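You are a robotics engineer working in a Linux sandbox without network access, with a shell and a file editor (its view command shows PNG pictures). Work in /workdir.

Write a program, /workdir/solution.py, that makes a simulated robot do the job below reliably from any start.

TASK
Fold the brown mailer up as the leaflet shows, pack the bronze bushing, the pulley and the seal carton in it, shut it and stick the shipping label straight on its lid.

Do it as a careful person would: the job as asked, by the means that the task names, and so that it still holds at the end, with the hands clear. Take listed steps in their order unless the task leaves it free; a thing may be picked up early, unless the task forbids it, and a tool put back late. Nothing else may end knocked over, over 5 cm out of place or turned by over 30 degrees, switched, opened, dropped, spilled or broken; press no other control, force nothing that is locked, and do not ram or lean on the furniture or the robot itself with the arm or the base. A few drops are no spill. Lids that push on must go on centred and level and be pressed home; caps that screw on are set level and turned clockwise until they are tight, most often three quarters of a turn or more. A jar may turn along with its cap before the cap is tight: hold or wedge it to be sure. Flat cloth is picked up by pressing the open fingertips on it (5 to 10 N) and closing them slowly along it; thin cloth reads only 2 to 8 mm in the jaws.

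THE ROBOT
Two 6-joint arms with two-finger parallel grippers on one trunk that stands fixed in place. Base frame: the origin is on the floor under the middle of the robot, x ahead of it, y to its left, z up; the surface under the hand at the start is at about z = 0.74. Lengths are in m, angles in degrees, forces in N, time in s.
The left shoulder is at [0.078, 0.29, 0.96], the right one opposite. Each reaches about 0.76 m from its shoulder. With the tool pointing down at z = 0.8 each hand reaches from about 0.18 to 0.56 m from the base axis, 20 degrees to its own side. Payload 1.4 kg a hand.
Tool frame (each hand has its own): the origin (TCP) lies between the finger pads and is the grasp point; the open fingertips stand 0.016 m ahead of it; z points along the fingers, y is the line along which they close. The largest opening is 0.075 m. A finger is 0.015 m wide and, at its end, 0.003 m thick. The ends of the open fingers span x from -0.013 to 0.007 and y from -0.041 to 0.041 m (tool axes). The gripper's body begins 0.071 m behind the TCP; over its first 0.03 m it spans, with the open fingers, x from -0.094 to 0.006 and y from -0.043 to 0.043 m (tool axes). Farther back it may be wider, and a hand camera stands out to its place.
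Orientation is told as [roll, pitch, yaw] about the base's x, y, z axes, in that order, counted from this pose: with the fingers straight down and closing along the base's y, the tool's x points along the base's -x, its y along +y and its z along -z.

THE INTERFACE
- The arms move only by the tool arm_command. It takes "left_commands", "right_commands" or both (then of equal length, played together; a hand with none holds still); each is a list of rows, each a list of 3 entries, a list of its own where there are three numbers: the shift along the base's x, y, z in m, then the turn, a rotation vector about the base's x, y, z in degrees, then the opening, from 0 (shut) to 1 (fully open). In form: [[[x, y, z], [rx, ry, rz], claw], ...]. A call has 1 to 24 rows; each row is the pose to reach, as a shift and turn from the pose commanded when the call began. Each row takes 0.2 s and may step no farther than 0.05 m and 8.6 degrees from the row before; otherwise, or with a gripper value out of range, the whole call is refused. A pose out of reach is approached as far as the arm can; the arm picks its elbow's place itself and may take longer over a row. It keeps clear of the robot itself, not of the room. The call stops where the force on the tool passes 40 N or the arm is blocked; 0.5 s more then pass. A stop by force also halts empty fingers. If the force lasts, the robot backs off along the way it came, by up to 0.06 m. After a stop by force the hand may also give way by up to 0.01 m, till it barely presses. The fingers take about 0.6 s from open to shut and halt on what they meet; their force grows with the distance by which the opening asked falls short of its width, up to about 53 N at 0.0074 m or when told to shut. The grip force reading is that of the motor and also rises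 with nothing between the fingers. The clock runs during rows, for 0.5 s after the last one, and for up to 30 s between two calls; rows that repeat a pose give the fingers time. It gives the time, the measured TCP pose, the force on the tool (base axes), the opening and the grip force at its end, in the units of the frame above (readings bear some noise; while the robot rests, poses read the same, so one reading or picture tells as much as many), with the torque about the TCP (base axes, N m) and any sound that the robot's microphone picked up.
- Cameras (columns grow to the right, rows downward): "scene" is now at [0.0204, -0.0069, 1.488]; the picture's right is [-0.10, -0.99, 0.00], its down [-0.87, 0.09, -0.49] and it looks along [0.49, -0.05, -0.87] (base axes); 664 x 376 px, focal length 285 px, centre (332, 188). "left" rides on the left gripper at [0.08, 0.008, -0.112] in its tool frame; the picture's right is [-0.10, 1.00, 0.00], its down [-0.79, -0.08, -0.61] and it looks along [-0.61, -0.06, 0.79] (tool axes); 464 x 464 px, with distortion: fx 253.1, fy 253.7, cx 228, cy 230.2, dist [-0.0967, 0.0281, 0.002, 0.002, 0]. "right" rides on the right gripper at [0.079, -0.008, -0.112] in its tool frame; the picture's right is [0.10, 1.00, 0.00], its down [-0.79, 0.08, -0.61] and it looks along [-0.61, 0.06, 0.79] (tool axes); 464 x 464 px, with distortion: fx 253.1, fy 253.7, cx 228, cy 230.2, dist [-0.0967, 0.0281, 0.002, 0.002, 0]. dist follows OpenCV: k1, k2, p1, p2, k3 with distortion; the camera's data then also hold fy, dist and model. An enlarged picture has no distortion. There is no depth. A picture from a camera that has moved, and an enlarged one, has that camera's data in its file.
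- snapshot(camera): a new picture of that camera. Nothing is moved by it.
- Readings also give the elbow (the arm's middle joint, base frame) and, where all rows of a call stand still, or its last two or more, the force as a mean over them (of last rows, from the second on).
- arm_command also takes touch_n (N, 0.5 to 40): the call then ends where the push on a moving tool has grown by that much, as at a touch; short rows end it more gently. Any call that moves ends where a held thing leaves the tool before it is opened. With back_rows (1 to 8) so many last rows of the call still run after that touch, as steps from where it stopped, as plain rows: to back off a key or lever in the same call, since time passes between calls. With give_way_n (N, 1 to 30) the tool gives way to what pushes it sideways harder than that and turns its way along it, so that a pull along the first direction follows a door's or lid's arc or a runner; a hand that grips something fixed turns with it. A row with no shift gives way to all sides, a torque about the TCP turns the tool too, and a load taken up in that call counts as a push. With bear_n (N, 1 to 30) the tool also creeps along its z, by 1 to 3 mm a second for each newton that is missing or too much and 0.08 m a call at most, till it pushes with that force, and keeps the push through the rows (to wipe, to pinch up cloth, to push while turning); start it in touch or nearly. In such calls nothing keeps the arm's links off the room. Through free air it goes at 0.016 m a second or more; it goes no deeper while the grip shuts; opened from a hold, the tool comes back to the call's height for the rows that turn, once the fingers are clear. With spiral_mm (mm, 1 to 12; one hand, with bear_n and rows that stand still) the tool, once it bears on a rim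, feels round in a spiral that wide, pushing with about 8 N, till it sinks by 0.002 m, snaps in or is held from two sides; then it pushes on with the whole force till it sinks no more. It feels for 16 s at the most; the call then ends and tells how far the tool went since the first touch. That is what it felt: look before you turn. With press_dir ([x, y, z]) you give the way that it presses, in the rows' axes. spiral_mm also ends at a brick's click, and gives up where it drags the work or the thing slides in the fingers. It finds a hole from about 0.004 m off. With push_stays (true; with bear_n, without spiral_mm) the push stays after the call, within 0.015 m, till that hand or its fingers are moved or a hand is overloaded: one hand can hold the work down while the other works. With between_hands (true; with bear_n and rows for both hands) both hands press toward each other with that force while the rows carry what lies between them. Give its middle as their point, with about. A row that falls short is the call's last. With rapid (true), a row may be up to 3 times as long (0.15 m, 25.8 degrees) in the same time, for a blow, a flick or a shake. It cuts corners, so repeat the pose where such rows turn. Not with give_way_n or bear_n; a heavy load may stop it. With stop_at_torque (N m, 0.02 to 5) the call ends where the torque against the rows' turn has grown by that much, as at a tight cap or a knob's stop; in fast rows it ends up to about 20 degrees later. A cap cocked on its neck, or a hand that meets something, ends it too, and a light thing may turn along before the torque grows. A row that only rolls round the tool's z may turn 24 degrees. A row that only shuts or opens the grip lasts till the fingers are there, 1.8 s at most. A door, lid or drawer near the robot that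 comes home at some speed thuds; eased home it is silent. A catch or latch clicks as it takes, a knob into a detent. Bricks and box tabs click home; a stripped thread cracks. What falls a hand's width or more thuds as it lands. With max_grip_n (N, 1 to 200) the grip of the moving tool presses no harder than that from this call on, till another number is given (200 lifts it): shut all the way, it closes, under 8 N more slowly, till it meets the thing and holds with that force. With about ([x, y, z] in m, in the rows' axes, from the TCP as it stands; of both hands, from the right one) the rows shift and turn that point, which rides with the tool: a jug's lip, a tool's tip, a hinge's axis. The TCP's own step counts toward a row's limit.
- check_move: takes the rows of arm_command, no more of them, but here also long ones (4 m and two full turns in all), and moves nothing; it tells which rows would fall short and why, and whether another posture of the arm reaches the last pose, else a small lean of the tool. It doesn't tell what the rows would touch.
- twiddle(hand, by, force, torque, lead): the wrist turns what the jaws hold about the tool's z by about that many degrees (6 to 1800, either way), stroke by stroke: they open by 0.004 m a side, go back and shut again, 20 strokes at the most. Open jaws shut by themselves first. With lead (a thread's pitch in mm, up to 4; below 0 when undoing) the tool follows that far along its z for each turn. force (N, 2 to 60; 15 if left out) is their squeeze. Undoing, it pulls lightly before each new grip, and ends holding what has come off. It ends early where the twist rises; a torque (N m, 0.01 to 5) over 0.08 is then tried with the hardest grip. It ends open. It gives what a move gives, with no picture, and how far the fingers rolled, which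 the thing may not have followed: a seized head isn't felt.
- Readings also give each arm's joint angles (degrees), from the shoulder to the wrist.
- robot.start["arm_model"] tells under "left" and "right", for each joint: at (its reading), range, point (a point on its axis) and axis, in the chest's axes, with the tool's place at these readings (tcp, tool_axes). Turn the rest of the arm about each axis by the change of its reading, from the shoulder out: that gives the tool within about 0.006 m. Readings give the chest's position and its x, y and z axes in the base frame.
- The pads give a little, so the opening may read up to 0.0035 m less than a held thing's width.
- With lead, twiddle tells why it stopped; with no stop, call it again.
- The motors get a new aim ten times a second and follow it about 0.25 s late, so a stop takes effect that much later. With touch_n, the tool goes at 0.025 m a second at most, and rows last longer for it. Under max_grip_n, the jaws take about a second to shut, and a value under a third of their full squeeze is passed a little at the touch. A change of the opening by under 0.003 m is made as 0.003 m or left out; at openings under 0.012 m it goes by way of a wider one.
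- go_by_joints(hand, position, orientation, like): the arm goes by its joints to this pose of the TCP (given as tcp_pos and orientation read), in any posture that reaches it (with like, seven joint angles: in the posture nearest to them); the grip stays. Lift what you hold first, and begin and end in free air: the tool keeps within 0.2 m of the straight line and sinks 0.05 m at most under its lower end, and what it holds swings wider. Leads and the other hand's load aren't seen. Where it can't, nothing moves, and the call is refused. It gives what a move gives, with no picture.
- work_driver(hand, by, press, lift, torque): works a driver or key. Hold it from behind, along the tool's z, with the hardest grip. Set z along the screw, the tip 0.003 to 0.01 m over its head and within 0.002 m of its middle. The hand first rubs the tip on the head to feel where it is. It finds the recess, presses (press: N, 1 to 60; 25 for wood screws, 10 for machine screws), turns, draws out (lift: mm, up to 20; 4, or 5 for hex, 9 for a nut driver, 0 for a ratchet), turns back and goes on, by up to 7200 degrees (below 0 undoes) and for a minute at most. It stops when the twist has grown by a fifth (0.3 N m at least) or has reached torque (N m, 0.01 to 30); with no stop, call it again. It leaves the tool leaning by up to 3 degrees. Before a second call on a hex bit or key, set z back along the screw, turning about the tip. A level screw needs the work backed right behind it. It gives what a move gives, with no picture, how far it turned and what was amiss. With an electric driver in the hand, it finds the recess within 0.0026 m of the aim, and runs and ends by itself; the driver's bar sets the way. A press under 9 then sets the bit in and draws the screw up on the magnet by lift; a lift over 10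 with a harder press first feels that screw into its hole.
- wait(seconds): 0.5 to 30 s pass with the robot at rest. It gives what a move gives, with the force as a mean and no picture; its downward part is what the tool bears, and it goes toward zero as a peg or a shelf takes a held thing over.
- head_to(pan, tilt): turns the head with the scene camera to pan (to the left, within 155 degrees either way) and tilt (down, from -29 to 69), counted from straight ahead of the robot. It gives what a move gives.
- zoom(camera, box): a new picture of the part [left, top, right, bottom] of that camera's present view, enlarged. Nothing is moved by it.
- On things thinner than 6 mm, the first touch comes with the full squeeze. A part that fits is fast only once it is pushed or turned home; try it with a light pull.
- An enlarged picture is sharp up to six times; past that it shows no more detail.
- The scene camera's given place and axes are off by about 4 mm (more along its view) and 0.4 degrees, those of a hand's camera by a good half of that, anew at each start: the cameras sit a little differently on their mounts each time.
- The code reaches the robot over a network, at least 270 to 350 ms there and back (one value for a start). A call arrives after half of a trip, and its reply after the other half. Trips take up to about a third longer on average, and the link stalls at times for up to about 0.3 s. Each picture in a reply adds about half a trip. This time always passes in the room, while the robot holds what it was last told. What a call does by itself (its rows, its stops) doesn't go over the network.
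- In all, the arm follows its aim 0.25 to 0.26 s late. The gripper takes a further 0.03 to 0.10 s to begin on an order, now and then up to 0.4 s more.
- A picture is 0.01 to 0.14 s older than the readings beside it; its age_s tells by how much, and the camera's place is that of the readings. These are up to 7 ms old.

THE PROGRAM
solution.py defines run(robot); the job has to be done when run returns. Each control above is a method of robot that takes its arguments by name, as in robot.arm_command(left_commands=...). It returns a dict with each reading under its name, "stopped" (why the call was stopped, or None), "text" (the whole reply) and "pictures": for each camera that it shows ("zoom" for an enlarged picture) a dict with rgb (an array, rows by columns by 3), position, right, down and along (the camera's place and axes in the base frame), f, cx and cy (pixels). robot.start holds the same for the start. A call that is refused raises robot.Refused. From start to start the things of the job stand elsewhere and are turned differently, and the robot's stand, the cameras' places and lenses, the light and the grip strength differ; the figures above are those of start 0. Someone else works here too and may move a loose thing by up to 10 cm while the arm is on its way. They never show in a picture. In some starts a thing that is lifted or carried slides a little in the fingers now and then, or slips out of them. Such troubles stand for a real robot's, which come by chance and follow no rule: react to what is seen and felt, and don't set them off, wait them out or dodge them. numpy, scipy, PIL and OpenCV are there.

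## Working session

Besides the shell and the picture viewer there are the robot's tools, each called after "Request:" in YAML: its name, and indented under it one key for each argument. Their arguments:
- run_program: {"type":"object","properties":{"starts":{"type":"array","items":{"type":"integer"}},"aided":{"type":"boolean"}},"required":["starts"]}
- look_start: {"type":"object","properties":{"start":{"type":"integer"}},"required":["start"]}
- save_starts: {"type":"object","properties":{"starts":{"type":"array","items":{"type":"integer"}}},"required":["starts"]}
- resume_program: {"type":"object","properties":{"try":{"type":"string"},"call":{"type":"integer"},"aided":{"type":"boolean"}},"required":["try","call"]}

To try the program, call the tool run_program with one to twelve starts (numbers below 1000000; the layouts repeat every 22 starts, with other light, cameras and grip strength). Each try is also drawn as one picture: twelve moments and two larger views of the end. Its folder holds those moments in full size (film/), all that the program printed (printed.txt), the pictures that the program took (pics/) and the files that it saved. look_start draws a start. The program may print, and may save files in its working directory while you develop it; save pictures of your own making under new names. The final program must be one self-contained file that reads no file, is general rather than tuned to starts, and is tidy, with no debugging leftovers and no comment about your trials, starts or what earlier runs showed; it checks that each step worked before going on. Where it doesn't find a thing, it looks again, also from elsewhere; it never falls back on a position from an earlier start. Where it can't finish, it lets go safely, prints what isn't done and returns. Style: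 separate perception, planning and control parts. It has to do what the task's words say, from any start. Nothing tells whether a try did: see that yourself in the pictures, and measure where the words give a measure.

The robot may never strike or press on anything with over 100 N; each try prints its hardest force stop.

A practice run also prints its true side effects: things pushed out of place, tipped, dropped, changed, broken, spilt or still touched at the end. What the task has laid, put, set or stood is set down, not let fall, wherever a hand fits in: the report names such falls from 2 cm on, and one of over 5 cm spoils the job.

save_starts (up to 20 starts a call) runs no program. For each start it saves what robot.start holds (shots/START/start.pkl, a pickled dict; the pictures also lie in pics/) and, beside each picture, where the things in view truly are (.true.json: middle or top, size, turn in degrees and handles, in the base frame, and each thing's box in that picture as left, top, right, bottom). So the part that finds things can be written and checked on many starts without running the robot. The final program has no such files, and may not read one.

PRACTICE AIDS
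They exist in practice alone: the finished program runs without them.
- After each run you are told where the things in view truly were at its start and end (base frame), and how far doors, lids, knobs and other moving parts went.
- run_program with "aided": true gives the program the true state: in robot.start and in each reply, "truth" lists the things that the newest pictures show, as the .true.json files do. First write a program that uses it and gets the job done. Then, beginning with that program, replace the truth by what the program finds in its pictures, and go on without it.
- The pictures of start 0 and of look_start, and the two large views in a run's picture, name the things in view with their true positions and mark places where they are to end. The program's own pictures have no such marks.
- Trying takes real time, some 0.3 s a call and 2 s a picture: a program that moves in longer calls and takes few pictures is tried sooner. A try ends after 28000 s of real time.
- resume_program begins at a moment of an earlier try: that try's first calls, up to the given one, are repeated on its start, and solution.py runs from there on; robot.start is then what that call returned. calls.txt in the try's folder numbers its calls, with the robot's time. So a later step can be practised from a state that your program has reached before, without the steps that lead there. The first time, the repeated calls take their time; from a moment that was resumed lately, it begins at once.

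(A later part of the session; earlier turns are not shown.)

```bash
cd /workdir; ls; wc -l src/*; cat src/37_shape.py
```

```text
dev
old
pics
runs
shots
solution.py
src
start0
tmp
   251 src/10_base.py
   171 src/20_arm.py
   195 src/30_belief.py
   199 src/35_edges.py
   171 src/37_shape.py
   119 src/40_things.py
   289 src/50_rig.py
   149 src/55_eyes.py
   228 src/60_plans.py
   239 src/62_strokes.py
   595 src/64_folds.py
   137 src/66_hands.py
   679 src/70_steps.py
  3422 total


def card_evidence(view, colours):
    """A picture that is 1 on card, lit or shaded, -1 on the table and 0 on all else."""
    gap = max(colours.yellow - colours.table_yellow, 0.06)
    yellow = np.clip((view.yellow - colours.yellow + gap / 2) / (gap / 4), -1, 1)
    bright = np.clip((view.light - colours.light + 0.25) / 0.1, 0, 1)
    warm = cv2.erode((view.warmth > colours.warmth - 0.24).astype(np.uint8), np.ones((3, 3)))
    return (warm * np.minimum(yellow + bright, 1)).astype(np.float32)


CORNER_PANEL = np.concatenate([[number] * len(panel.outline) for number, panel in enumerate(PANELS.values())])
CORNER_POINT = np.vstack([np.c_[panel.outline, np.full(len(panel.outline), CARD / 2)] for panel in PANELS.values()])
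CORNER_SPLITS = np.flatnonzero(np.diff(CORNER_PANEL)) + 1


def corners_of(mailer):
    return np.einsum("nij,nj->ni", mailer.rotations[CORNER_PANEL], CORNER_POINT) + mailer.shifts[CORNER_PANEL]


def silhouette(mailer, camera):
    mask = np.zeros((camera.height, camera.width), np.uint8)
    polygons = np.split(np.round(16 * camera.project(corners_of(mailer))).astype(np.int32), CORNER_SPLITS)
    for polygon in polygons:
        cv2.fillPoly(mask, [polygon], 1, shift=4)
    cv2.polylines(mask, polygons, True, 1, max(1, round(0.7 * CARD * camera.scale_at(mailer.origin))), shift=4)
    return mask


ACROSS_FLUTES = np.abs(EDGE_NORMAL[:, 1]) > 0.7


def flutes_seen(mailer, view, camera):
    """How many samples of the edges that are cut across the flutes show their dashes, less those that do not."""
    panels = EDGE_PANEL[ACROSS_FLUTES]
    rotations = mailer.rotations[panels]
    points = np.einsum("nij,nj->ni", rotations, EDGE_POINT[ACROSS_FLUTES]) + mailer.shifts[panels]
    outward = np.einsum("nij,nj->ni", rotations, EDGE_NORMAL[ACROSS_FLUTES])
    to_eye = camera.position - points
    seen = (outward * to_eye).sum(1) > 0.4 * np.linalg.norm(to_eye, axis=1)
    seen[seen] = mailer.first_hit(camera.position, points[seen], panels[seen])[1] > 0.997
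    along = np.cross(outward, rotations[:, :, 2])[seen, None] * np.linspace(-3.2 * MM, 3.2 * MM, 5)[:, None]
    pixels = camera.project(points[seen, None] + along)
    on_card = (read(view.warmth, pixels).mean(1) > 0.1) & camera.shows(pixels).all(1)
    return np.clip(read(view.light, pixels).std(1) / 0.06 - 0.6, -0.6, 1) @ on_card


def shape_moves():
    """The changes of the state that a search tries: of the place, of one crease, of a crease against the next."""
    basis = np.eye(ANGLES.stop)
    folds = dict(zip(CREASES, basis[ANGLES] * DEG))
    moves = [basis[0] * 0.7 * MM, basis[1] * 0.7 * MM, basis[5] * 0.25 * DEG] + list(folds.values())
    return moves + [folds[panel.parent] - folds[name] for name, panel in PANELS.items()
                    if panel.parent in folds and panel.axis @ PANELS[panel.parent].axis > 0.5]


SHAPE_MOVES = shape_moves()


class ShapeSearch:
    """Seeks the mailer's place and folds by its silhouette."""

    def __init__(self, belief, view):
        self.belief, self.view, self.camera = belief, view, belief.camera(view)[0]
        self.evidence = card_evidence(view, belief.colours[view.name])
        self.pixel_area = (self.camera.scale_at(belief.mean[:3]) * MM) ** -2
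        self.expected, self.spread = belief.mean[:ANGLES.stop], belief.spread()[:ANGLES.stop]
        self.moves = [move for move in SHAPE_MOVES if (self.spread[ANGLES][move[ANGLES] != 0] > 4.5 * DEG).all()]
        ears = np.r_[np.zeros(ANGLES.start, bool), [crease.endswith("ear") for crease in CREASES]]
        self.ear_moves, self.most_surprise = [move for move in self.moves if move[ears].any()], np.where(ears, 100, np.inf)

    def score(self, state):
        """The area of card that a state explains (square mm), less costs for what is unlikely."""
        mailer = self.belief.mailer(state)
        explained = cv2.sumElems(self.evidence * silhouette(mailer, self.camera))[0] * self.pixel_area
        sunk = np.maximum(TABLE_Z - corners_of(mailer)[:, 2], 0).max() / MM
        surprise = np.minimum(60 * np.log1p(((state - self.expected) / self.spread) ** 2), self.most_surprise)
        return explained - surprise.sum() - 20 * sunk

    def climb(self, state, sizes=(30, 12, 5, 2)):
        best = self.score(state)
        for size in sizes:
            for _ in range(3):
                before = best
                for move in self.moves:
                    for step in (size * move, -size * move):
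                        while (score := self.score(state + step)) > best:
                            state, best = state + step, score
                if best < before + 20:
                    break
        return best, state

    def fine_score(self, state):
        return self.score(state) + 18 * flutes_seen(self.belief.mailer(state), self.view, self.camera)

    def polished(self, state):
        """The state with each doubtful crease where its cut edge shows best."""
        for move in [move for move in self.moves if move[ANGLES].any()] * 2:
            options = [state + size * move for size in np.arange(-27, 28, 1.5)]
            state = max(options, key=self.fine_score)
        return state

    def ears_sought(self, state):
        """The state with each ear where its cut edge shows best; the silhouette seldom tells whether it is folded."""
        for move in self.ear_moves:
            options = [state + (angle - state @ move / DEG ** 2) * move for angle in np.arange(-60, 130, 2.0)]
            state = max([state] + options, key=self.fine_score)
        return state

    def relocated(self, state, reach=0.14):
        """The same shape at the place and yaw where it fits best."""
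        options, pad = [], int(reach * self.camera.scale_at(state[:3]))
        evidence = np.pad(self.evidence, pad)
        for swing in range(-40, 41, 8):
            turned = state.copy()
            turned[5] += swing * DEG
            scores = cv2.matchTemplate(evidence, silhouette(self.belief.mailer(turned), self.camera).astype(np.float32), cv2.TM_CCORR)
            shift = np.array(cv2.minMaxLoc(scores)[3]) - pad
            turned[:3] = self.camera.back_project(self.camera.project(state[:3]) + shift, TABLE_Z)
            options.append((self.score(turned), turned))
        return max(options, key=lambda option: option[0])[1]

    def misfit(self, state):
        """The area (square mm) of the larger patches in which a state and the picture disagree."""
        mask = silhouette(self.belief.mailer(state), self.camera)
        card = cv2.GaussianBlur(self.evidence, (0, 0), 1.5)
        count, pieces = cv2.connectedComponents((card > 0.4).astype(np.uint8))
        shares = np.bincount(pieces[mask > 0], minlength=count) / np.maximum(np.bincount(pieces.ravel()), 1)
        wrong = np.where(mask > 0, card < -0.4, (pieces > 0) & (shares[pieces] > 0.2))
        side = int(5 / np.sqrt(self.pixel_area)) + 1
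        return cv2.morphologyEx(wrong.astype(np.uint8), cv2.MORPH_OPEN, np.ones((side, side))).sum() * self.pixel_area

    def candidates(self, earlier):
        """States near the expected one and near an earlier one, or else wherever the mailer has gone; the best first."""
        options = [self.climb(self.expected), self.climb(earlier)]
        if self.misfit(max(options, key=lambda option: option[0])[1]) > 400:
            options += [self.climb(self.relocated(start), (12, 5, 30, 12, 5, 2)) for start in (self.expected, earlier)]
        return [state for _, state in sorted(options, key=lambda option: -option[0])]


def tuck_behind_wall(lid):
    """The angle of a tuck flap that leans on the inside of the front wall."""
    return np.interp(lid, [58, 70, 80, 90], [109, 104, 98, 90])


def lid_seen(mailer, view, camera):
    """The angles of a lowered lid and of its tuck flap, from the steps of brightness along a band over the box."""
    rows, rim = np.arange(-66, 45, 0.5), -BOTTOM_Y - 1
    band = np.array([[mailer.at(x, y, 64) for x in range(-52, -21, 2)] for y in rows])
    light = np.median(read(view.light, camera.project(band)), axis=1)
    steps = maximum_filter1d(light, 5) - minimum_filter1d(light, 5)
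    _, eye_y, eye_z = (camera.position - mailer.origin) @ mailer.axes / MM

    def row_of_point(point):
        _, y, z = (point - mailer.origin) @ mailer.axes / MM
        return eye_y + (y - eye_y) * (eye_z - 64) / (eye_z - z)

    def misfit(angles):
        """Steps that are missing at the crease and at the flap's end, and steps that show on plain card."""
        shape = mailer.folded(angles)
        crease, end = (row_of_point(shape.on_panel("tuck flap", -37, y, -1.4)) for y in (214.2, 271.8))
        end = max(end, rim) if angles["lid"] > 58 else end
        lines = [crease, end] if end < rim else [crease, end, rim, rim + 5]
        plain = ((rows > end) | (rows < rim)) & (np.abs(rows[:, None] - lines).min(1) > 3.5)
        at_crease, at_end = np.interp([crease, end], rows, steps, left=0.3, right=0.1)
        missing = 0.06 / max(at_crease, 0.02) if crease > rim + 5 else 0.9 + abs(crease - rim) / 50
        unusual = ((angles["tuck flap"] - 68) / 25) ** 2 * (angles["lid"] <= 58)
        return missing + unusual + 0.4 / max(at_end, 0.02) + 5 * np.clip(steps[plain] - 0.04, 0, 0.2).sum()

    options = [{"lid": lid, "tuck flap": tuck} for lid in np.arange(20, 58.1) for tuck in range(50, 91, 2)]
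    return min(options + [{"lid": lid, "tuck flap": tuck_behind_wall(lid)} for lid in np.arange(59, 93.1)], key=misfit)
```

```bash
cd /workdir; cat src/55_eyes.py; ls dev; ls -d *start* | tail -30
```

```text
# ======================================================================================
# Perception in action: taking the pictures that the estimate needs
# ======================================================================================

HEAD_TILT = 56.0


class Eyes:
    def __init__(self, rig, belief):
        self.rig, self.belief = rig, belief
        self.overview = None

    def survey(self, pan=0.0, tilt=HEAD_TILT):
        self.rig.turn_head(pan, tilt)
        self.overview = self.rig.view("scene")
        return self.overview

    def view_of(self, points, margin):
        """An enlarged picture of the scene that holds some points and a margin round them."""
        camera = self.belief.camera(self.overview)[0]
        pixels, border = camera.project(points), margin * camera.scale_at(points.mean(0))
        size = np.array([camera.width, camera.height])
        return self.rig.view("scene", np.r_[np.clip(pixels.min(0) - border, 0, size - 20), np.clip(pixels.max(0) + border, 20, size)])

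    def fit_flat(self, view, start=None, reaches=(8, 5, 3, 2)):
        """Take a view of the flat blank into the estimate if its edges fit."""
        mean, cov, matches = fit_edges(self.belief, [view], start, reaches)
        if match_share(matches) < 0.6:
            return False
        self.belief.mean, self.belief.cov, self.belief.seen = mean, cov, mean[:ANGLES.stop].copy()
        return True

    def find_flat_blank(self):
        for pan, tilt in ((0, HEAD_TILT), (0, HEAD_TILT + 6), (12, HEAD_TILT), (-12, HEAD_TILT)):
            centre = search_flat_blank(self.belief, self.survey(pan, tilt))[1]
            view = self.view_of(np.array([[*centre, TABLE_Z]]), 0.27)
            self.belief.expect_place(0.02, 5, *search_flat_blank(self.belief, view)[1:])
            if self.fit_flat(view):
                self.belief.colours["scene"] = colours_round_blank(self.belief, view)
                self.belief.table = Table(self.belief, self.overview)
                return
        raise Failure("the flat mailer was not found")

    def calibrate_with(self, hand):
        """Learn an arm's errors from its camera's view of the flat blank. Returns the colours seen, or None."""
        view = self.rig.view(hand)
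        if self.fit_flat(view, align_hand_view(self.belief, view), (5, 3, 2)):
            return colours_round_blank(self.belief, view)
        return None

    def look(self, polish=True):
        """Bring the estimate of the mailer up to date."""
        belief = self.belief
        for crease, spread in zip(CREASES, belief.spread()[ANGLES] / DEG):
            if crease in belief.springy:
                belief.expect_fold(crease, max(spread, 5))
        for margin in (0.03, 0.13, 0.05):
            belief.expect_place(0.01, 3)
            view = self.view_of(np.vstack([corners_of(belief.mailer(state)) for state in (belief.mean, belief.seen)]), margin)
            search = ShapeSearch(belief, view)
            state = self.best_fit(search, polish)
            misfit = search.misfit(state)
            if misfit < 400 and search.camera.shows(search.camera.project(corners_of(belief.mailer(state))), 0).all():
                break
            belief.mean[:ANGLES.stop] = state
            belief.expect({crease: None for crease in belief.springy})
        mailer = belief.mailer(state)
        if mailer.angles["lid"] > 25 and min(mailer.angles[side + " inner wall"] for side in HANDS) > 80:
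            wings = {side + " lid wing": 92 for side in HANDS}
            angles = mailer.folded({**wings, **lid_seen(mailer, view, search.camera)}).angles
            state = np.r_[state[PLACEMENT], np.radians(list(angles.values()))]
        belief.trust(state, 0.01, 3, 2)
        belief.seen = state
        if misfit > 4000:
            raise Failure("the mailer does not look as it should")

    def best_fit(self, search, polish):
        """The state that explains a view best, out of those that its silhouette and its edges suggest."""
        view, (best, second, *_) = search.view, search.candidates(self.belief.seen)

        def chosen(fits):
            return max(fits, key=lambda fit: search.fine_score(fit[0]) + 10 * fit[1])[0]

        fits = [self.fitted(view, best, 4), self.fitted(view, np.r_[best[PLACEMENT], self.belief.mean[ANGLES]], 6, (10, 7, 5, 3, 2))]
        if polish:
            fits += [self.fitted(view, search.polished(state), 1.5) for state, _ in fits] + [self.fitted(view, second, 4)]
            fits += [self.fitted(view, search.ears_sought(chosen(fits)), 2)]
        return chosen(fits)

    def glance(self):
        """Bring the mailer's place up to date; hands may hide or bend parts of it."""
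        belief = self.belief
        for margin in (0.03, 0.13):
            near = copy.deepcopy(belief)
            near.trust(belief.mean[:ANGLES.stop], 0.01, 3, 2)
            view = self.view_of(corners_of(belief.mailer()), margin)
            state = self.fitted(view, ShapeSearch(near, view).candidates(belief.seen)[0], 2)[0]
            moved = np.linalg.norm(state[:2] - belief.mean[:2])
            belief.mean[PLACEMENT] = belief.seen[PLACEMENT] = state[PLACEMENT]
            if moved < margin:
                return

    def fitted(self, view, state, folds, reaches=(5, 3, 2)):
        """A state of the mailer, refined by its edges, and how many more samples of them fit than do not."""
        near = copy.deepcopy(self.belief)
        near.trust(state, 0.003, 1, folds)
        mean, _, matches = fit_edges(near, [view], None, reaches)
        return mean[:ANGLES.stop], sum(2 * matched - seen for matched, seen in matches.values())

    def spot(self, name, near, reach=0.05):
        """A close look at a thing that should be near a place."""
        view = self.view_of(near[None], reach + 0.06)
        sighting = find_thing(name, self.belief, view, near, reach)
        return facing_feeder(sighting, self.belief, view) if name == LABEL and near[2] > FEEDER_TOP - MM else sighting

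    def find(self, name):
        """Seek a thing where it was, then all over the table, then also with the head turned."""
        belief = self.belief
        height, side = (FEEDER_TOP, -1) if name == LABEL else (TABLE_Z, 1)

        def guesses():
            if name in belief.things:
                yield belief.things[name].place
            for pan in (0, 25 * side):
                if pan:
                    self.survey(pan)
                for y in (0.35 * side, 0.0, -0.35 * side):
                    zone = np.array([(belief.table.front + belief.table.back) / 2, y, height])
                    yield find_thing(name, belief, self.view_of(zone[None], 0.26), zone, 0.34).place

        pose, sightings = self.overview, []
        for near in guesses():
            sightings.append(self.spot(name, near))
            if sightings[-1].quality > 0.6:
                break
        if self.overview is not pose:
            self.survey()
        sighting = max(sightings, key=lambda sighting: sighting.quality)
        if sighting.quality < 0.35:
            raise Failure(f"the {name} was not found")
        belief.things[name] = sighting
        return sighting

    def sight_from(self, hand, name, near, reach):
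        """A thing as a hand's camera sees it, or None."""
        sighting = find_thing(name, self.belief, self.rig.view(hand), near, reach)
        return sighting if sighting.quality > 0.5 else None
bw.py
caldraw.py
calfree.py
caljoint.py
calq.py
cols.py
dd.sh
dry.py
ears.py
ed.py
ends.py
expo.py
fake.py
fric.py
gview.py
kin.py
lags.py
lay.py
layouts.py
lg.sh
lids.py
looks.py
mk.py
model.py
mont.py
o.sh
o2.sh
off.py
out.sh
pm.py
reach_items.py
reach_label.py
rect.py
relook.py
rolls.py
rolls2.py
rolls3.py
seg.py
sights.py
sum.sh
t1.py
tops.py
tr.sh
wrap.py
x_body.py
start0
```

```bash
cd /workdir; cat src/64_folds.py | sed -n 1,260p
```

```text
# ======================================================================================
# Planning: the folds
#
# Card springs back about half way, so every crease is bent nearly flat onto itself.
# Places on the card are given in mm of the flat blank.
# ======================================================================================

SIGN = {"left": -1, "right": 1, "front": -1, "back": 1}


def far_spots(side):
    """Where the bottom may be held down while the other hand works at one side."""
    return [(-SIGN[side] * x, y) for x, y in [*itertools.product((60, 40, 20), (-15, 15)), (50, 0), (62, 0)]]


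def touch_on(mailer, panel, spot, folds, force=0.0, shapes=None):
    """A touch on a panel's outer face when the mailer has some other folds; shapes are what to keep off."""
    shape = mailer.folded(folds)
    mailers = [shape] if shapes is None else [mailer.folded(other_folds) for other_folds in shapes]
    return Touch(shape.on_panel(panel, *spot, -1.4), mailers, shape.face(panel), force)


def coming_to(touch, far=0.07):
    """Touches that bring the tool along its length to a first one."""
    return [touch._replace(back=far * share, force=0.0) for share in (1, 0.65, 0.35, 0.15, 0)]


class Pinch(NamedTuple):
    """One finger stands on a crease, the other takes the flat flap's edge and lifts it as the tool tilts."""
    hinge: np.ndarray
    outward: np.ndarray
    length: float
    axes: np.ndarray
    tilt: float

    def aim(self, tilt, width, shift=NO_PUSH, push=NO_PUSH):
        rotation = turn(np.cross(self.outward, UP), tilt)
        return Aim(self.hinge + shift + rotation @ self.outward * width / 2, rotation @ self.axes, width, push)

    def hovering(self):
        return drawn_back(self.aim(0, JAW_SPAN, -0.007 * self.outward), 0.045)

    def leaving(self):
        return self.aim(25, self.length, 0.06 * UP)._replace(width=None)


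PINCH_FORCE = 22.0
PINCHES = {  # spots on the crease, the way to the flap's edge, the flap's length
    "tuck flap": ([(-30, 214.2), (0, 214.2), (30, 214.2)], (0, 1), 57.6),
    "front wall": ([(-40, -51.7), (40, -51.7)], (0, -1), 62.9),
    "left inner wall": ([(-163, -28), (-163, 28)], (-1, 0), 62.6),
    "right inner wall": ([(163, -28), (163, 28)], (1, 0), 62.6),
}


def plan_pinch(planner, mailer, crease):
    """The hand and the pinch with which a flat flap is best bent up."""
    spots, outward, length = PINCHES[crease]
    outward = mailer.way(*outward, 0)
    along, options = np.cross(outward, UP), []
    for tilt, hand in itertools.product((36, 44, 52), HANDS):
        ways = list(itertools.product(spots, (-1, 1), range(-30, 46, 10)))
        pinches = [Pinch(mailer.at(*spot, 2.8), outward, length * MM, leaning(side * along, lean, side * along), tilt)
                   for spot, side, lean in ways]
        cost, number = planner.choose(
            hand,
            [[pinch.hovering()] + [pinch.aim(a, pinch.length + 4 * MM, 4 * MM * UP, -PINCH_FORCE * UP) for a in (-3, 20, tilt)]
             for pinch in pinches],
            [[mailer.folded({crease: a})] for a in (0, 0, 17, tilt - 3)], planner.idle(other(hand)),
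            np.array([(way[2] / 30) ** 2 + 2000 * max(planner.belief.table.front + 0.015 - pinch.hinge[0], 0)
                      for way, pinch in zip(ways, pinches)]),
        )
        options.append((cost + (52 - tilt) / 6, hand, pinches[number]))
    return best_option(options)


def best_option(options):
    """The hand and the plan of the cheapest of some options."""
    cost, hand, plan = min(options, key=lambda option: option[0])
    require_room(hand, cost)
    return hand, plan


def back_wall_touches(mailer):
    """Entry, lift, swing and over-bending: the finger goes under the tuck flap and the lid to the wall."""
    start, lid, tuck = (mailer.angles[crease] for crease in ("back wall", "lid", "tuck flap"))
    brushed = {"left lid wing": 25, "left back ear": 25}

    def arc(angle):
        shape = {"back wall": max(angle, start), "lid": min(lid, 90 - angle), **(brushed if angle < 120 and start < 25 else {})}
        return touch_on(mailer, "back wall", (-72, 106), {"back wall": angle}, 0.025 * angle + 0.2, [shape])

    entry, lift = coming_to(arc(min(start - 14, 50))), []
    if start < 25:
        entry = coming_to(Touch(mailer.at(-90, 262, 6), [mailer]), 0.05)[::4]
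        lift = [Touch(mailer.at(-64, 260, 6), [mailer])] + [
            touch_on(mailer, "tuck flap", (-60, 252), {"back wall": a, "lid": 0.45 * a, "tuck flap": tuck + a, **brushed}, 0.3)
            for a in (10, 20, 30)
        ] + [touch_on(mailer, "lid", (-70, 165), {"back wall": 42, "lid": 12, **brushed}, 0.7)]
    return [entry, lift, [arc(a) for a in (55, 70, 90, 110, 130)], [arc(a) for a in (140, 150, 158)]]


def front_wall_touches(mailer):
    """Entry, lift, swing and over-bending of the front wall."""
    start, x = mailer.angles["front wall"], -55  # near the hand that holds the blank, so that it does not turn

    def arc(angle):
        ears = {side + " front ear": np.interp(angle, [134, 160], [0, -75]) for side in HANDS}
        shape = {"front wall": max(np.interp(angle, [30, 75, 180], [50, 75, 180]), start), **ears}
        return touch_on(mailer, "front wall", (x, -103), {"front wall": angle}, 0.026 * angle + 0.2, [shape])

    entry, lift = coming_to(arc(min(start - 14, 50))), []
    if start < 40:
        edge = -BOTTOM_Y - 63 * cos(start)
        entry = coming_to(Touch(mailer.at(x, edge - 12, 7), [mailer]), 0.05)[::4]
        lift = [Touch(mailer.at(x, edge + 10, 8), [mailer.folded({"front wall": 40})], mailer.way(0, 1, 0), 0.5), arc(30), arc(45)]
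    return [entry, lift, [arc(a) for a in (60, 75, 90, 110, 130)], [arc(a) for a in (140, 150, 158)]]


def fold_reached(mailer, crease, tip):
    """The angle at which fingertips on its outer face hold a wall."""
    panel = PANELS[crease]
    rotation, shift = mailer.frames[panel.parent]
    arm = (tip - shift) @ rotation - panel.pivot
    out = arm @ np.cross(UP, panel.axis)
    return (np.arctan2(arm[2], out) / DEG + 90) % 360 - 90 + 7 * MM / np.hypot(arm[2], out) / DEG


def nudge_touches(mailer, end, x, height, goal):
    """Entry and push that set the front or the back wall at an angle; friction then holds it there."""
    wall = end + " wall"
    start = mailer.angles[wall]
    way = np.sign(goal - start)

    def touch(angle, force=0.0):
        shape = mailer.folded({wall: angle})
        place = shape.on_panel(wall, x, SIGN[end] * (BOTTOM_Y + height), -1.4 * way)
        return Touch(place, [shape if way * (angle - start) > 0 else mailer], way * shape.face(wall), force)

    return [coming_to(touch(start - 14 * way), 0.05), [touch(start), touch((start + goal) / 2), touch(goal, 1.0)]]


def ear_touches(mailer, side, end):
    """Entry, swing and over-bending of an ear.

    The push on an ear tips its wall inward till the ear scrapes on the bottom. So it is given low down, and while neither
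    ear props the light front wall, one that is bent outward is only straightened.
    """
    ear, wall = f"{side} {end} ear", end + " wall"
    start, upright, low = mailer.angles[ear], mailer.angles[wall], 12 if end == "front" else 17

    def spot(out, up):
        return SIGN[side] * (90 + out), SIGN[end] * (BOTTOM_Y + up)

    def touch(angle):
        ahead = {ear: angle + np.interp(angle, [0, 70], [25, 0])}
        swayed = {**ahead, wall: np.interp(angle, [0, 50, 110, 150], [upright, 93, 93, 78])}
        force = (0.45 * max(angle, 0) + 6) / 36 * (angle > start)
        place = spot(36, np.interp(angle, [5, 55, 90, 150], [low, 24, 30, 20]))
        return touch_on(mailer, ear, place, {ear: angle}, force, [ahead, swayed] if angle > 0 else [ahead])

    first, second = (
        touch_on(mailer, ear, spot(out, max(low, 14)), {ear: start - behind}, 0.0, [{}, {ear: start - give, wall: upright - 4}])
        for behind, out, give in ((38, 50, 10), (22, 42, 0))
    )
    top = 24 if end == "front" and all(mailer.angles[each + " front ear"] < -15 for each in HANDS) else 168
    angles = np.linspace(start - 4, top, int((top - start) / 15) + 2)
    return [coming_to(first), [second, *map(touch, angles[angles < 90])], [*map(touch, angles[angles >= 90])]]


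ROLL_Y = -22


def side_chain(side, outer, top, inner):
    return {side + " outer wall": outer, side + " wall top": top, side + " inner wall": inner}


def rolled_side(side):
    return {**side_chain(side, 90, 82, 98), side + " front ear": 90, side + " back ear": 90}


def roll_touches(planner, mailer, side):
    """Entry under the side's bent end, and the lift that stands the side up with its end hooked inward.

    A finger that slid inward under load would buckle the side; so it lifts the end, lets it spring back and takes it farther in.
    An end that is bent sharply would only fold over, but it lets the finger far in at once.
    """
    sign, inner, inward = SIGN[side], side + " inner wall", mailer.way(-SIGN[side], 0, 0)
    outer, top, end = (mailer.angles[crease] for crease in side_chain(side, 0, 0, 0))
    bent, sharp = top + end, max(top, end, top + end) > 34

    def touch(spot, *folds):
        shape = side_chain(side, *folds[:2], folds[2] + np.interp(folds[0], [6, 40], [20, 0]) * (spot > 30))
        return touch_on(mailer, inner, (sign * (163 + spot), ROLL_Y), side_chain(side, *folds), 40 / spot, [shape])

    def short_of(touch, shape):
        return touch._replace(place=touch.place - 0.012 * touch.toward, mailers=[shape], force=0.0)

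    rises = ((6, 2, bent + 8), (14, 4, bent + 10), (24, 7, 30), (36, 10, 32), (48, 12, 34), (58, 12, 34))
    stands = ((18, 36, 6, 24), (18, 50, 10, 28), (18, 64, 14, 32), (19, 78, 18, 36), (21, 88, 22, 36))
    if sharp:
        top = np.clip(top, 6, 45)
        stands = [(15, angle, top, np.clip(bent + 12, 55, 80) - top) for angle in (6, 14, 24, 36, 50, 64, 78, 88)]
    lift = [touch(*stand) for stand in stands if stand[1] > min(outer, 75) + 3]
    lift[-1] = lift[-1]._replace(attitudes=astride_attitudes(planner, mailer, side))
    shallow = outer < 20 and not sharp
    if shallow:
        sprung = mailer.folded(side_chain(side, 27, 4, 19))
        again = [short_of(touch(spot, 27, 4, 19), sprung) for spot in (44, 18)]
        lift = [touch(44, *folds) for folds in rises if folds[0] > outer + 3] + [touch(44, 40, 8, 26)] + again + lift
    if outer < 8:
        edge, sloping = 163 + 62.6 * cos(bent), ATTITUDES[ATTITUDES[:, :, 2] @ inward > sin(30)]
        entry = coming_to(Touch(mailer.at(sign * (edge + 10), ROLL_Y, 7), [mailer], inward, attitudes=sloping), 0.05)[::2]
        under = mailer.at(sign * (176 if sharp else edge - np.interp(bent, [12, 25], [5, 13])), ROLL_Y, 7)
        lift = [Touch(under, [mailer.folded(side_chain(side, 0, 0, max(bent + 8, 55 * sharp)))], inward)] + lift
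        lift[:4] = [touch._replace(attitudes=sloping) for touch in lift[:4]]
    else:
        first = touch_on(mailer, inner, (sign * (207 if shallow else 181), ROLL_Y), {})
        entry, lift = coming_to(short_of(first, mailer), 0.05)[::2], [first] + lift
    return [entry, lift]


def astride_attitudes(planner, mailer, side):
    """The attitudes in which the jaws fit over a rolled side wall."""
    astride = np.array([mailer.tool((0, -sin(lean), cos(lean)), (0, camera, 0)) for lean in (0, 7, 14) for camera in (-1, 1)])
    tips = np.tile(mailer.at(SIGN[side] * 90, ROLL_Y, 24), (len(astride), 1))
    costs = planner.costs(side, tips, astride, 0.016, [mailer.folded(rolled_side(side))], planner.idle(other(side)))[0]
    return astride[costs <= costs.min() + 2]


def astride_touches(planner, mailer, side):
    """No entry and no lift, but a place over a side wall that is rolled already."""
    return [[], [Touch(mailer.at(SIGN[side] * 90, ROLL_Y, 90), [mailer], attitudes=astride_attitudes(planner, mailer, side))]]


def roll_jaws(mailer, side, last):
    """From the lift's last aim: opening over the hooked end, pressing it level, and taking it down inside."""
    sign = SIGN[side]

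    def jaws(inner, height, outer, inward=0.0, down=0.0):
        return Aim(mailer.at(sign * (inner + outer) / 2, ROLL_Y, height), last.axes, (outer - inner) * MM,
                   mailer.way(-sign * inward, 0, -down))

    x, _, z = (last.tip - mailer.origin) @ mailer.axes / MM * [sign, 1, 1]
    over = [jaws(x, z, x + width, 1.5, 2) for width in (12, 24, 36)]
    level = [jaws(78, 76, 112, 1.5, 4), jaws(78, 69, 112, 1.5, 5), jaws(77, 62, 112, 1.5, 5)]
    down = [jaws(72, 54, 110, 0, 3), jaws(68, 44, 108, 0, 2), jaws(68, 30, 104, 0, 2),
            jaws(68, 18, 101, 0, 2), jaws(68, 9, 100, 0, 3), jaws(72, 8, 100, 0, 2)]
    return over, level, down, [jaws(74, 95, 104)]


def rehook(mailer, side, axes):
    """Tilted jaws that come astride a side which has sprung open again, and stand it up."""
    sign, outer, aims = SIGN[side], side + " outer wall", []
    for angle, tilt in [(angle, 118 - angle) for angle in np.linspace(min(mailer.angles[outer], 90) - 8, 89, 4)] + [(89, 0)]:
        rotation = turn(mailer.way(0, sign, 0), tilt)
        place = mailer.folded({outer: angle}).on_panel(outer, sign * 146, ROLL_Y, -1.4)
        aims.append(Aim(place + rotation @ mailer.way(-sign * 0.018, 0, 0), rotation @ axes, 0.036))
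```

```bash
cd /workdir; cat src/66_hands.py; cat dev/relook.py; cat dev/bw.py; ls runs | tail -30; ls runs/125_start518
```

```text
# ======================================================================================
# Control: what the hands do
# ======================================================================================


class Hands:
    def __init__(self, rig, planner):
        self.rig, self.planner, self.arms = rig, planner, rig.arms
        self.gripping = set()
        self.holder = None  # the hand that holds the work still
        self.keeping = None  # a hand that must not let go, come what may

    def travel(self, hand, aim, hold=0):
        self.rig.swing({hand: self.planner.route(hand, aim, hand in self.gripping)}, hold)

    def retire(self):
        """Take both hands out of the picture, the one that held the work last."""
        for hand in sorted(HANDS, key=lambda hand: hand == self.holder):
            if np.linalg.norm(self.arms[hand].aim().tip - rest_aim(hand).tip) > 0.03:
                self.travel(hand, rest_aim(hand))
            if self.arms[hand].adrift:
                self.rig.resync(hand)
        self.holder = None

    def enter(self, hand, aims):
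        """Travel to the first aim and go on through the others to the last, which is next to the card."""
        self.travel(hand, aims[0])
        if len(aims) > 2:
            self.rig.move(hand, *aims[1:-1])
        self.rig.approach(hand, aims[-1])

    def follow(self, hand, aims, stride=1, limit=0.02, step=10 * MM, blocked=np.inf, offset=NO_PUSH):
        """Go through aims, taking out after every few what the soft arm has lagged. Returns the last correction."""
        for start in range(0, len(aims), stride):
            part = aims[start:start + stride]
            self.rig.move(hand, *[aim._replace(tip=aim.tip + offset) for aim in part], step=step, hold=1, may_slip=3)
            lag = part[-1].tip - self.arms[hand].pose()[0]
            if np.linalg.norm(lag) > blocked:
                raise Failure(f"the {hand} hand is held up")
            offset = offset + 0.7 * lag
            offset = offset * min(1, limit / max(np.linalg.norm(offset), 1e-9))
        return offset

    def press_to(self, hand, aim, way):
        """Push on along a way till the fingertips have got as far as an aim."""
        beyond = 0.0
        for _ in range(4):
            lag = (aim.tip - self.arms[hand].pose()[0]) @ way
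            if lag < 1.5 * MM or beyond > 0.02:
                return
            beyond += lag
            self.rig.move(hand, aim._replace(tip=aim.tip + beyond * way), step=4 * MM, hold=2)

    def retrace(self, hand, aims, away=None):
        """Go back through aims without pushing, then away, by default along the tool."""
        aims = [aim._replace(push=NO_PUSH) for aim in aims[::-1]]
        self.rig.move(hand, *aims, step=12 * MM, hold=1)
        self.withdraw(hand, -0.06 * aims[-1].axes[:, 2] if away is None else away)

    def withdraw(self, hand, way, *first):
        """After some first aims, go as much of a way as the arm's reach allows."""
        aim = self.arms[hand].aim()
        shares = [share for share in (1, 0.8, 0.6, 0.4, 0.2) if self.arms[hand].joints_for(aim.tip + share * way, aim.axes) is not None]
        self.rig.move(hand, *first, Aim(aim.tip + max(shares, default=0) * way))

    def hover(self, hand, aim):
        self.travel(hand, clear_of(aim))

    def hold_down(self, hand, aim, force):
        self.holder = hand
        self.rig.move(hand, raised(aim, 7 * MM), hold=1)
        self.rig.move(hand, aim, Aim(push=-force * UP), step=4 * MM, hold=1)

    def relax(self, hand):
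        """Stop pushing, and stay where the fingertips have got to."""
        self.rig.move(hand, Aim(self.arms[hand].pose()[0]), hold=2, may_slip=3)

    def ease(self, hand):
        """Take the sideways strain out of a hand that presses on something, so that it drags nothing as it leaves."""
        arm = self.arms[hand]
        aim = arm.aim()
        tip, axes = arm.pose()
        return [Aim(tip, axes, None, aim.push), Aim(tip, axes, None, aim.push), Aim(), Aim(tip + 8 * MM * UP)]

    def let_go(self, hand):
        aim = self.arms[hand].aim()
        self.withdraw(hand, clear_of(aim).tip - aim.tip, *self.ease(hand))

    def grip(self, hand, force, width=0.0, push=NO_PUSH):
        """Shut the fingers with a force. Returns their opening."""
        self.gripping.add(hand)
        self.rig.move(hand, Aim(width=width, push=push), hold=8, max_grip_n=force)
        return self.arms[hand].width

    def open(self, hand, width, push=NO_PUSH):
        self.rig.move(hand, Aim(width=width, push=push), hold=2, may_slip=1, max_grip_n=200)
        self.gripping.discard(hand)

    def release(self, hand, width=0.04):
        """Stop pushing, open the fingers and draw them back."""
        self.relax(hand)
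        self.open(hand, width)
        self.withdraw(hand, -0.06 * self.arms[hand].aim().axes[:, 2])

    def back_out(self, hand):
        """Get a hand clear of the work from wherever it has come to be. Returns whether it could be moved."""
        aim = Aim(*self.arms[hand].pose())
        if aim.tip[2] > TABLE_Z + 0.2:
            return True
        aside = aim._replace(axes=turn([SIGN[hand], 0, 0], 12) @ aim.axes)  # with the wrist away from the other arm
        for way in ([raised(drawn_back(aim, 0.06), 0.015)], [raised(aim, 0.05)], [aside, raised(aside, 0.07)]):
            with contextlib.suppress(Failure):
                self.rig.move(hand, aim, *way, hold=1)
                return True
        return False

    def recover(self):
        """Let go and bring both arms to rest after a move has gone wrong."""
        order, stuck = sorted(HANDS, key=lambda hand: hand == self.holder), []
        for hand in order:
            if hand in self.gripping and hand != self.keeping:
                with contextlib.suppress(Failure):
                    self.open(hand, min(self.arms[hand].width + 0.015, JAW_SPAN))
            if not self.back_out(hand):
                stuck.append(hand)
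        for hand in stuck:
            self.back_out(hand)
        for hand in order:
            for _ in range(3):
                try:
                    self.travel(hand, rest_aim(hand), hold=2)
                    self.rig.resync(hand)
                    break
                except Failure:
                    self.back_out(hand)
"python3 dev/relook.py RUN_startN PIC... : draws prior (blue), truth (green), new fit (red) on saved views"
import sys; sys.path.insert(0,'/workdir/dev'); import mk,os; os.chdir('/workdir/tmp'); exec(mk.source(0))
from mont import mont
def load(run):
    return pickle.load(open('/workdir/runs/%s/views.pkl'%run,'rb'))
def getview(d):
    n,p,j,w=d['view']; return View(n,dict(p,rgb=cv2.imdecode(p['rgb'],1)),j,w), unplain(Belief(),pickle.loads(d['prior']))
def draw(im,cam,m,col):
    for name in m.frames:
        o=PANELS[name].outline if hasattr(PANELS[name],'outline') else None
        R,t=m.frames[name]; pts=np.c_[o[:,:2],np.zeros(len(o))]@R.T+t
        cv2.polylines(im,[np.round(cam.project(pts)*8).astype(np.int32)],True,col,1,cv2.LINE_AA,3)
def true_angles(d,base):
    a=base.copy()
    for t in d['truth'] or []:
        k=t['name'].replace('brown mailer ','')
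        if k in CREASES: a[6+CREASES.index(k)]=t['now']*DEG
    return a
if __name__=='__main__':
    V=load(sys.argv[1]); ims=[]
    for k in map(int,sys.argv[2:]):
        d=V[k]; view,b=getview(d); cam=b.camera(view)[0]; E=Eyes(None,b); s=ShapeSearch(b,view)
        st=E.fitted(view,s.best(b.seen),4); st=E.fitted(view,s.polished(st),1.5); tr=true_angles(d,st)
        builtins.print(k,'misfit %.0f true %.0f'%(s.misfit(st),s.misfit(tr)),{SHORT(c):(round(b.mean[6+i]/DEG),round(st[6+i]/DEG),round(tr[6+i]/DEG)) for i,c in enumerate(CREASES) if c in b.springy})
        im=view.picture['rgb'][...,::-1].copy(); draw(im,cam,b.mailer(tr),(0,255,0)); draw(im,cam,b.mailer(st),(0,0,255)); ims.append(im)
    mont(ims,2,664)
"bw.py RUN...: the first lift of the back wall in each start"
import sys,glob,re
for run in sys.argv[1:]:
  for d in sorted(glob.glob('/workdir/runs/%s_start*'%run)):
    log=open(d+'/log.txt').read(); m=re.search(r'#(\d+) > the back wall',log)
    if not m: continue
    n=int(m.group(1)); st={}; out=[]
    for l in open(d+'/trace.txt'):
        k=int(l[1:].split()[0]); st.update({a:int(b) for a,b in re.findall(r' (\w+)=(-?\d+)',l)})
        t=re.match(r'#\d+ l \[(\S+) (\S+) (\S+)\] lag\[(\S+) (\S+) (\S+)\] F\[(\S+) (\S+) (\S+)\]',l)
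        if k>n and t and (out or st.get('bw',0)>15):
            out.append('(%s,%s) lag(%s,%s) bw%d l%d'%(t[2],t[3],t[5],t[6],st.get('bw',0),st.get('l',0)))
            if len(out)==3: break
    print(d.split('/')[-1].replace('_start',':').ljust(8),' | '.join(o.ljust(34) for o in out))
120_start242
121_start225
122_start419
122_start420
122_start421
122_start423
122_start426
122_start427
122_start429
122_start433
122_start434
122_start437
122_start438
122_start439
123_start420
123_start438
124_start506
124_start508
124_start510
124_start512
124_start513
124_start516
124_start518
124_start519
124_start520
124_start523
124_start524
124_start526
125_start518
125_start524
calls.txt
film
film.png
log.txt
marks.pkl
pics
printed.txt
solution.py
trace.txt
views.pkl
```

```bash
cd /workdir; tail -30 runs/125_start518/log.txt | cut -c1-330; cat dev/mk.py | head -120
```

```text
#290 == folding the ears (712 s)
#290 > the left back ear
  #290 > shifting the mailer
    plan left z [0.0, 0.0, -1.0] x [-1.0, -0.0, 0.0] cost 0.0
    #292 glance p66 1s (393,48,-57) d(-0,-0,-0)  
  #304 look p69 18s (399,135,-90) d(-1,0,0) fw=90 
  #304 > easing the back wall
    #306 glance p70 1s (399,135,-90) d(-1,0,0)  
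    #309 glance p71 1s (399,135,-90) d(-0,0,0)  
  #326 look p74 17s (399,136,-90) d(0,0,0) bw=80 ERR tf-30
  #328 glance p75 1s (399,136,-90) d(0,-0,0)  
  #331 glance p76 1s (399,136,-90) d(-0,-0,0)  
#353 look p79 17s (399,136,-90) d(0,0,0) lbe=97 ERR tf-29
#353 > the left front ear
  #353 > easing the front wall
    #356 glance p80 1s (399,136,-90) d(0,0,0)  
    #359 glance p81 1s (399,136,-90) d(0,0,0)  
  #376 look p84 17s (397,136,-89) d(0,0,0) fw=81 ERR tf-32
  #379 glance p85 1s (397,136,-89) d(0,0,0)  
  #382 glance p86 1s (397,136,-89) d(0,0,0)  
#399 look p89 17s (397,136,-89) d(0,0,0) fw=92 lfe=1 ERR tf-36
#399 > the left front ear
  #399 > easing the front wall
    #401 glance p90 1s (397,136,-89) d(0,0,0)  
    #404 glance p91 1s (398,137,-89) d(-1,-0,0)  
  #420 look p94 17s (397,137,-89) d(0,0,0) fw=81 ERR tf-35
  #422 glance p95 1s (397,137,-89) d(0,0,0)  
  #425 glance p96 1s (397,137,-89) d(0,0,0)  
FAILED the mailer does not look as it should
calls 443 real 1248 s
"python3 dev/mk.py LAST_STEP [RUN MARK] : builds a logging solution.py;  python3 dev/mk.py final : the plain program"
import sys,glob,pickle
def plain(): return ''.join(open(f).read() for f in sorted(glob.glob('/workdir/src/*.py')))
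def source(last): return plain()+open('/workdir/dev/wrap.py').read()+'LAST=%s\n'%last
def blob(run,mark):
    d=(glob.glob('/workdir/runs/%s'%run)+glob.glob('/workdir/runs/%s_*'%run))[0]; return d,pickle.load(open(d+'/marks.pkl','rb'))[mark]
if __name__=='__main__':
    s=plain() if sys.argv[1]=='final' else source(sys.argv[1])
    if len(sys.argv)>2:
        d,b=blob(*sys.argv[2:4]); s+='\nRESUME='+repr(b)+'\n'; print(d.split('/')[-1],'call',sys.argv[3])
    if len(sys.argv)>4: s+=open(sys.argv[4]).read()
    compile(s,'solution.py','exec'); open('/workdir/solution.py','w').write(s)
```

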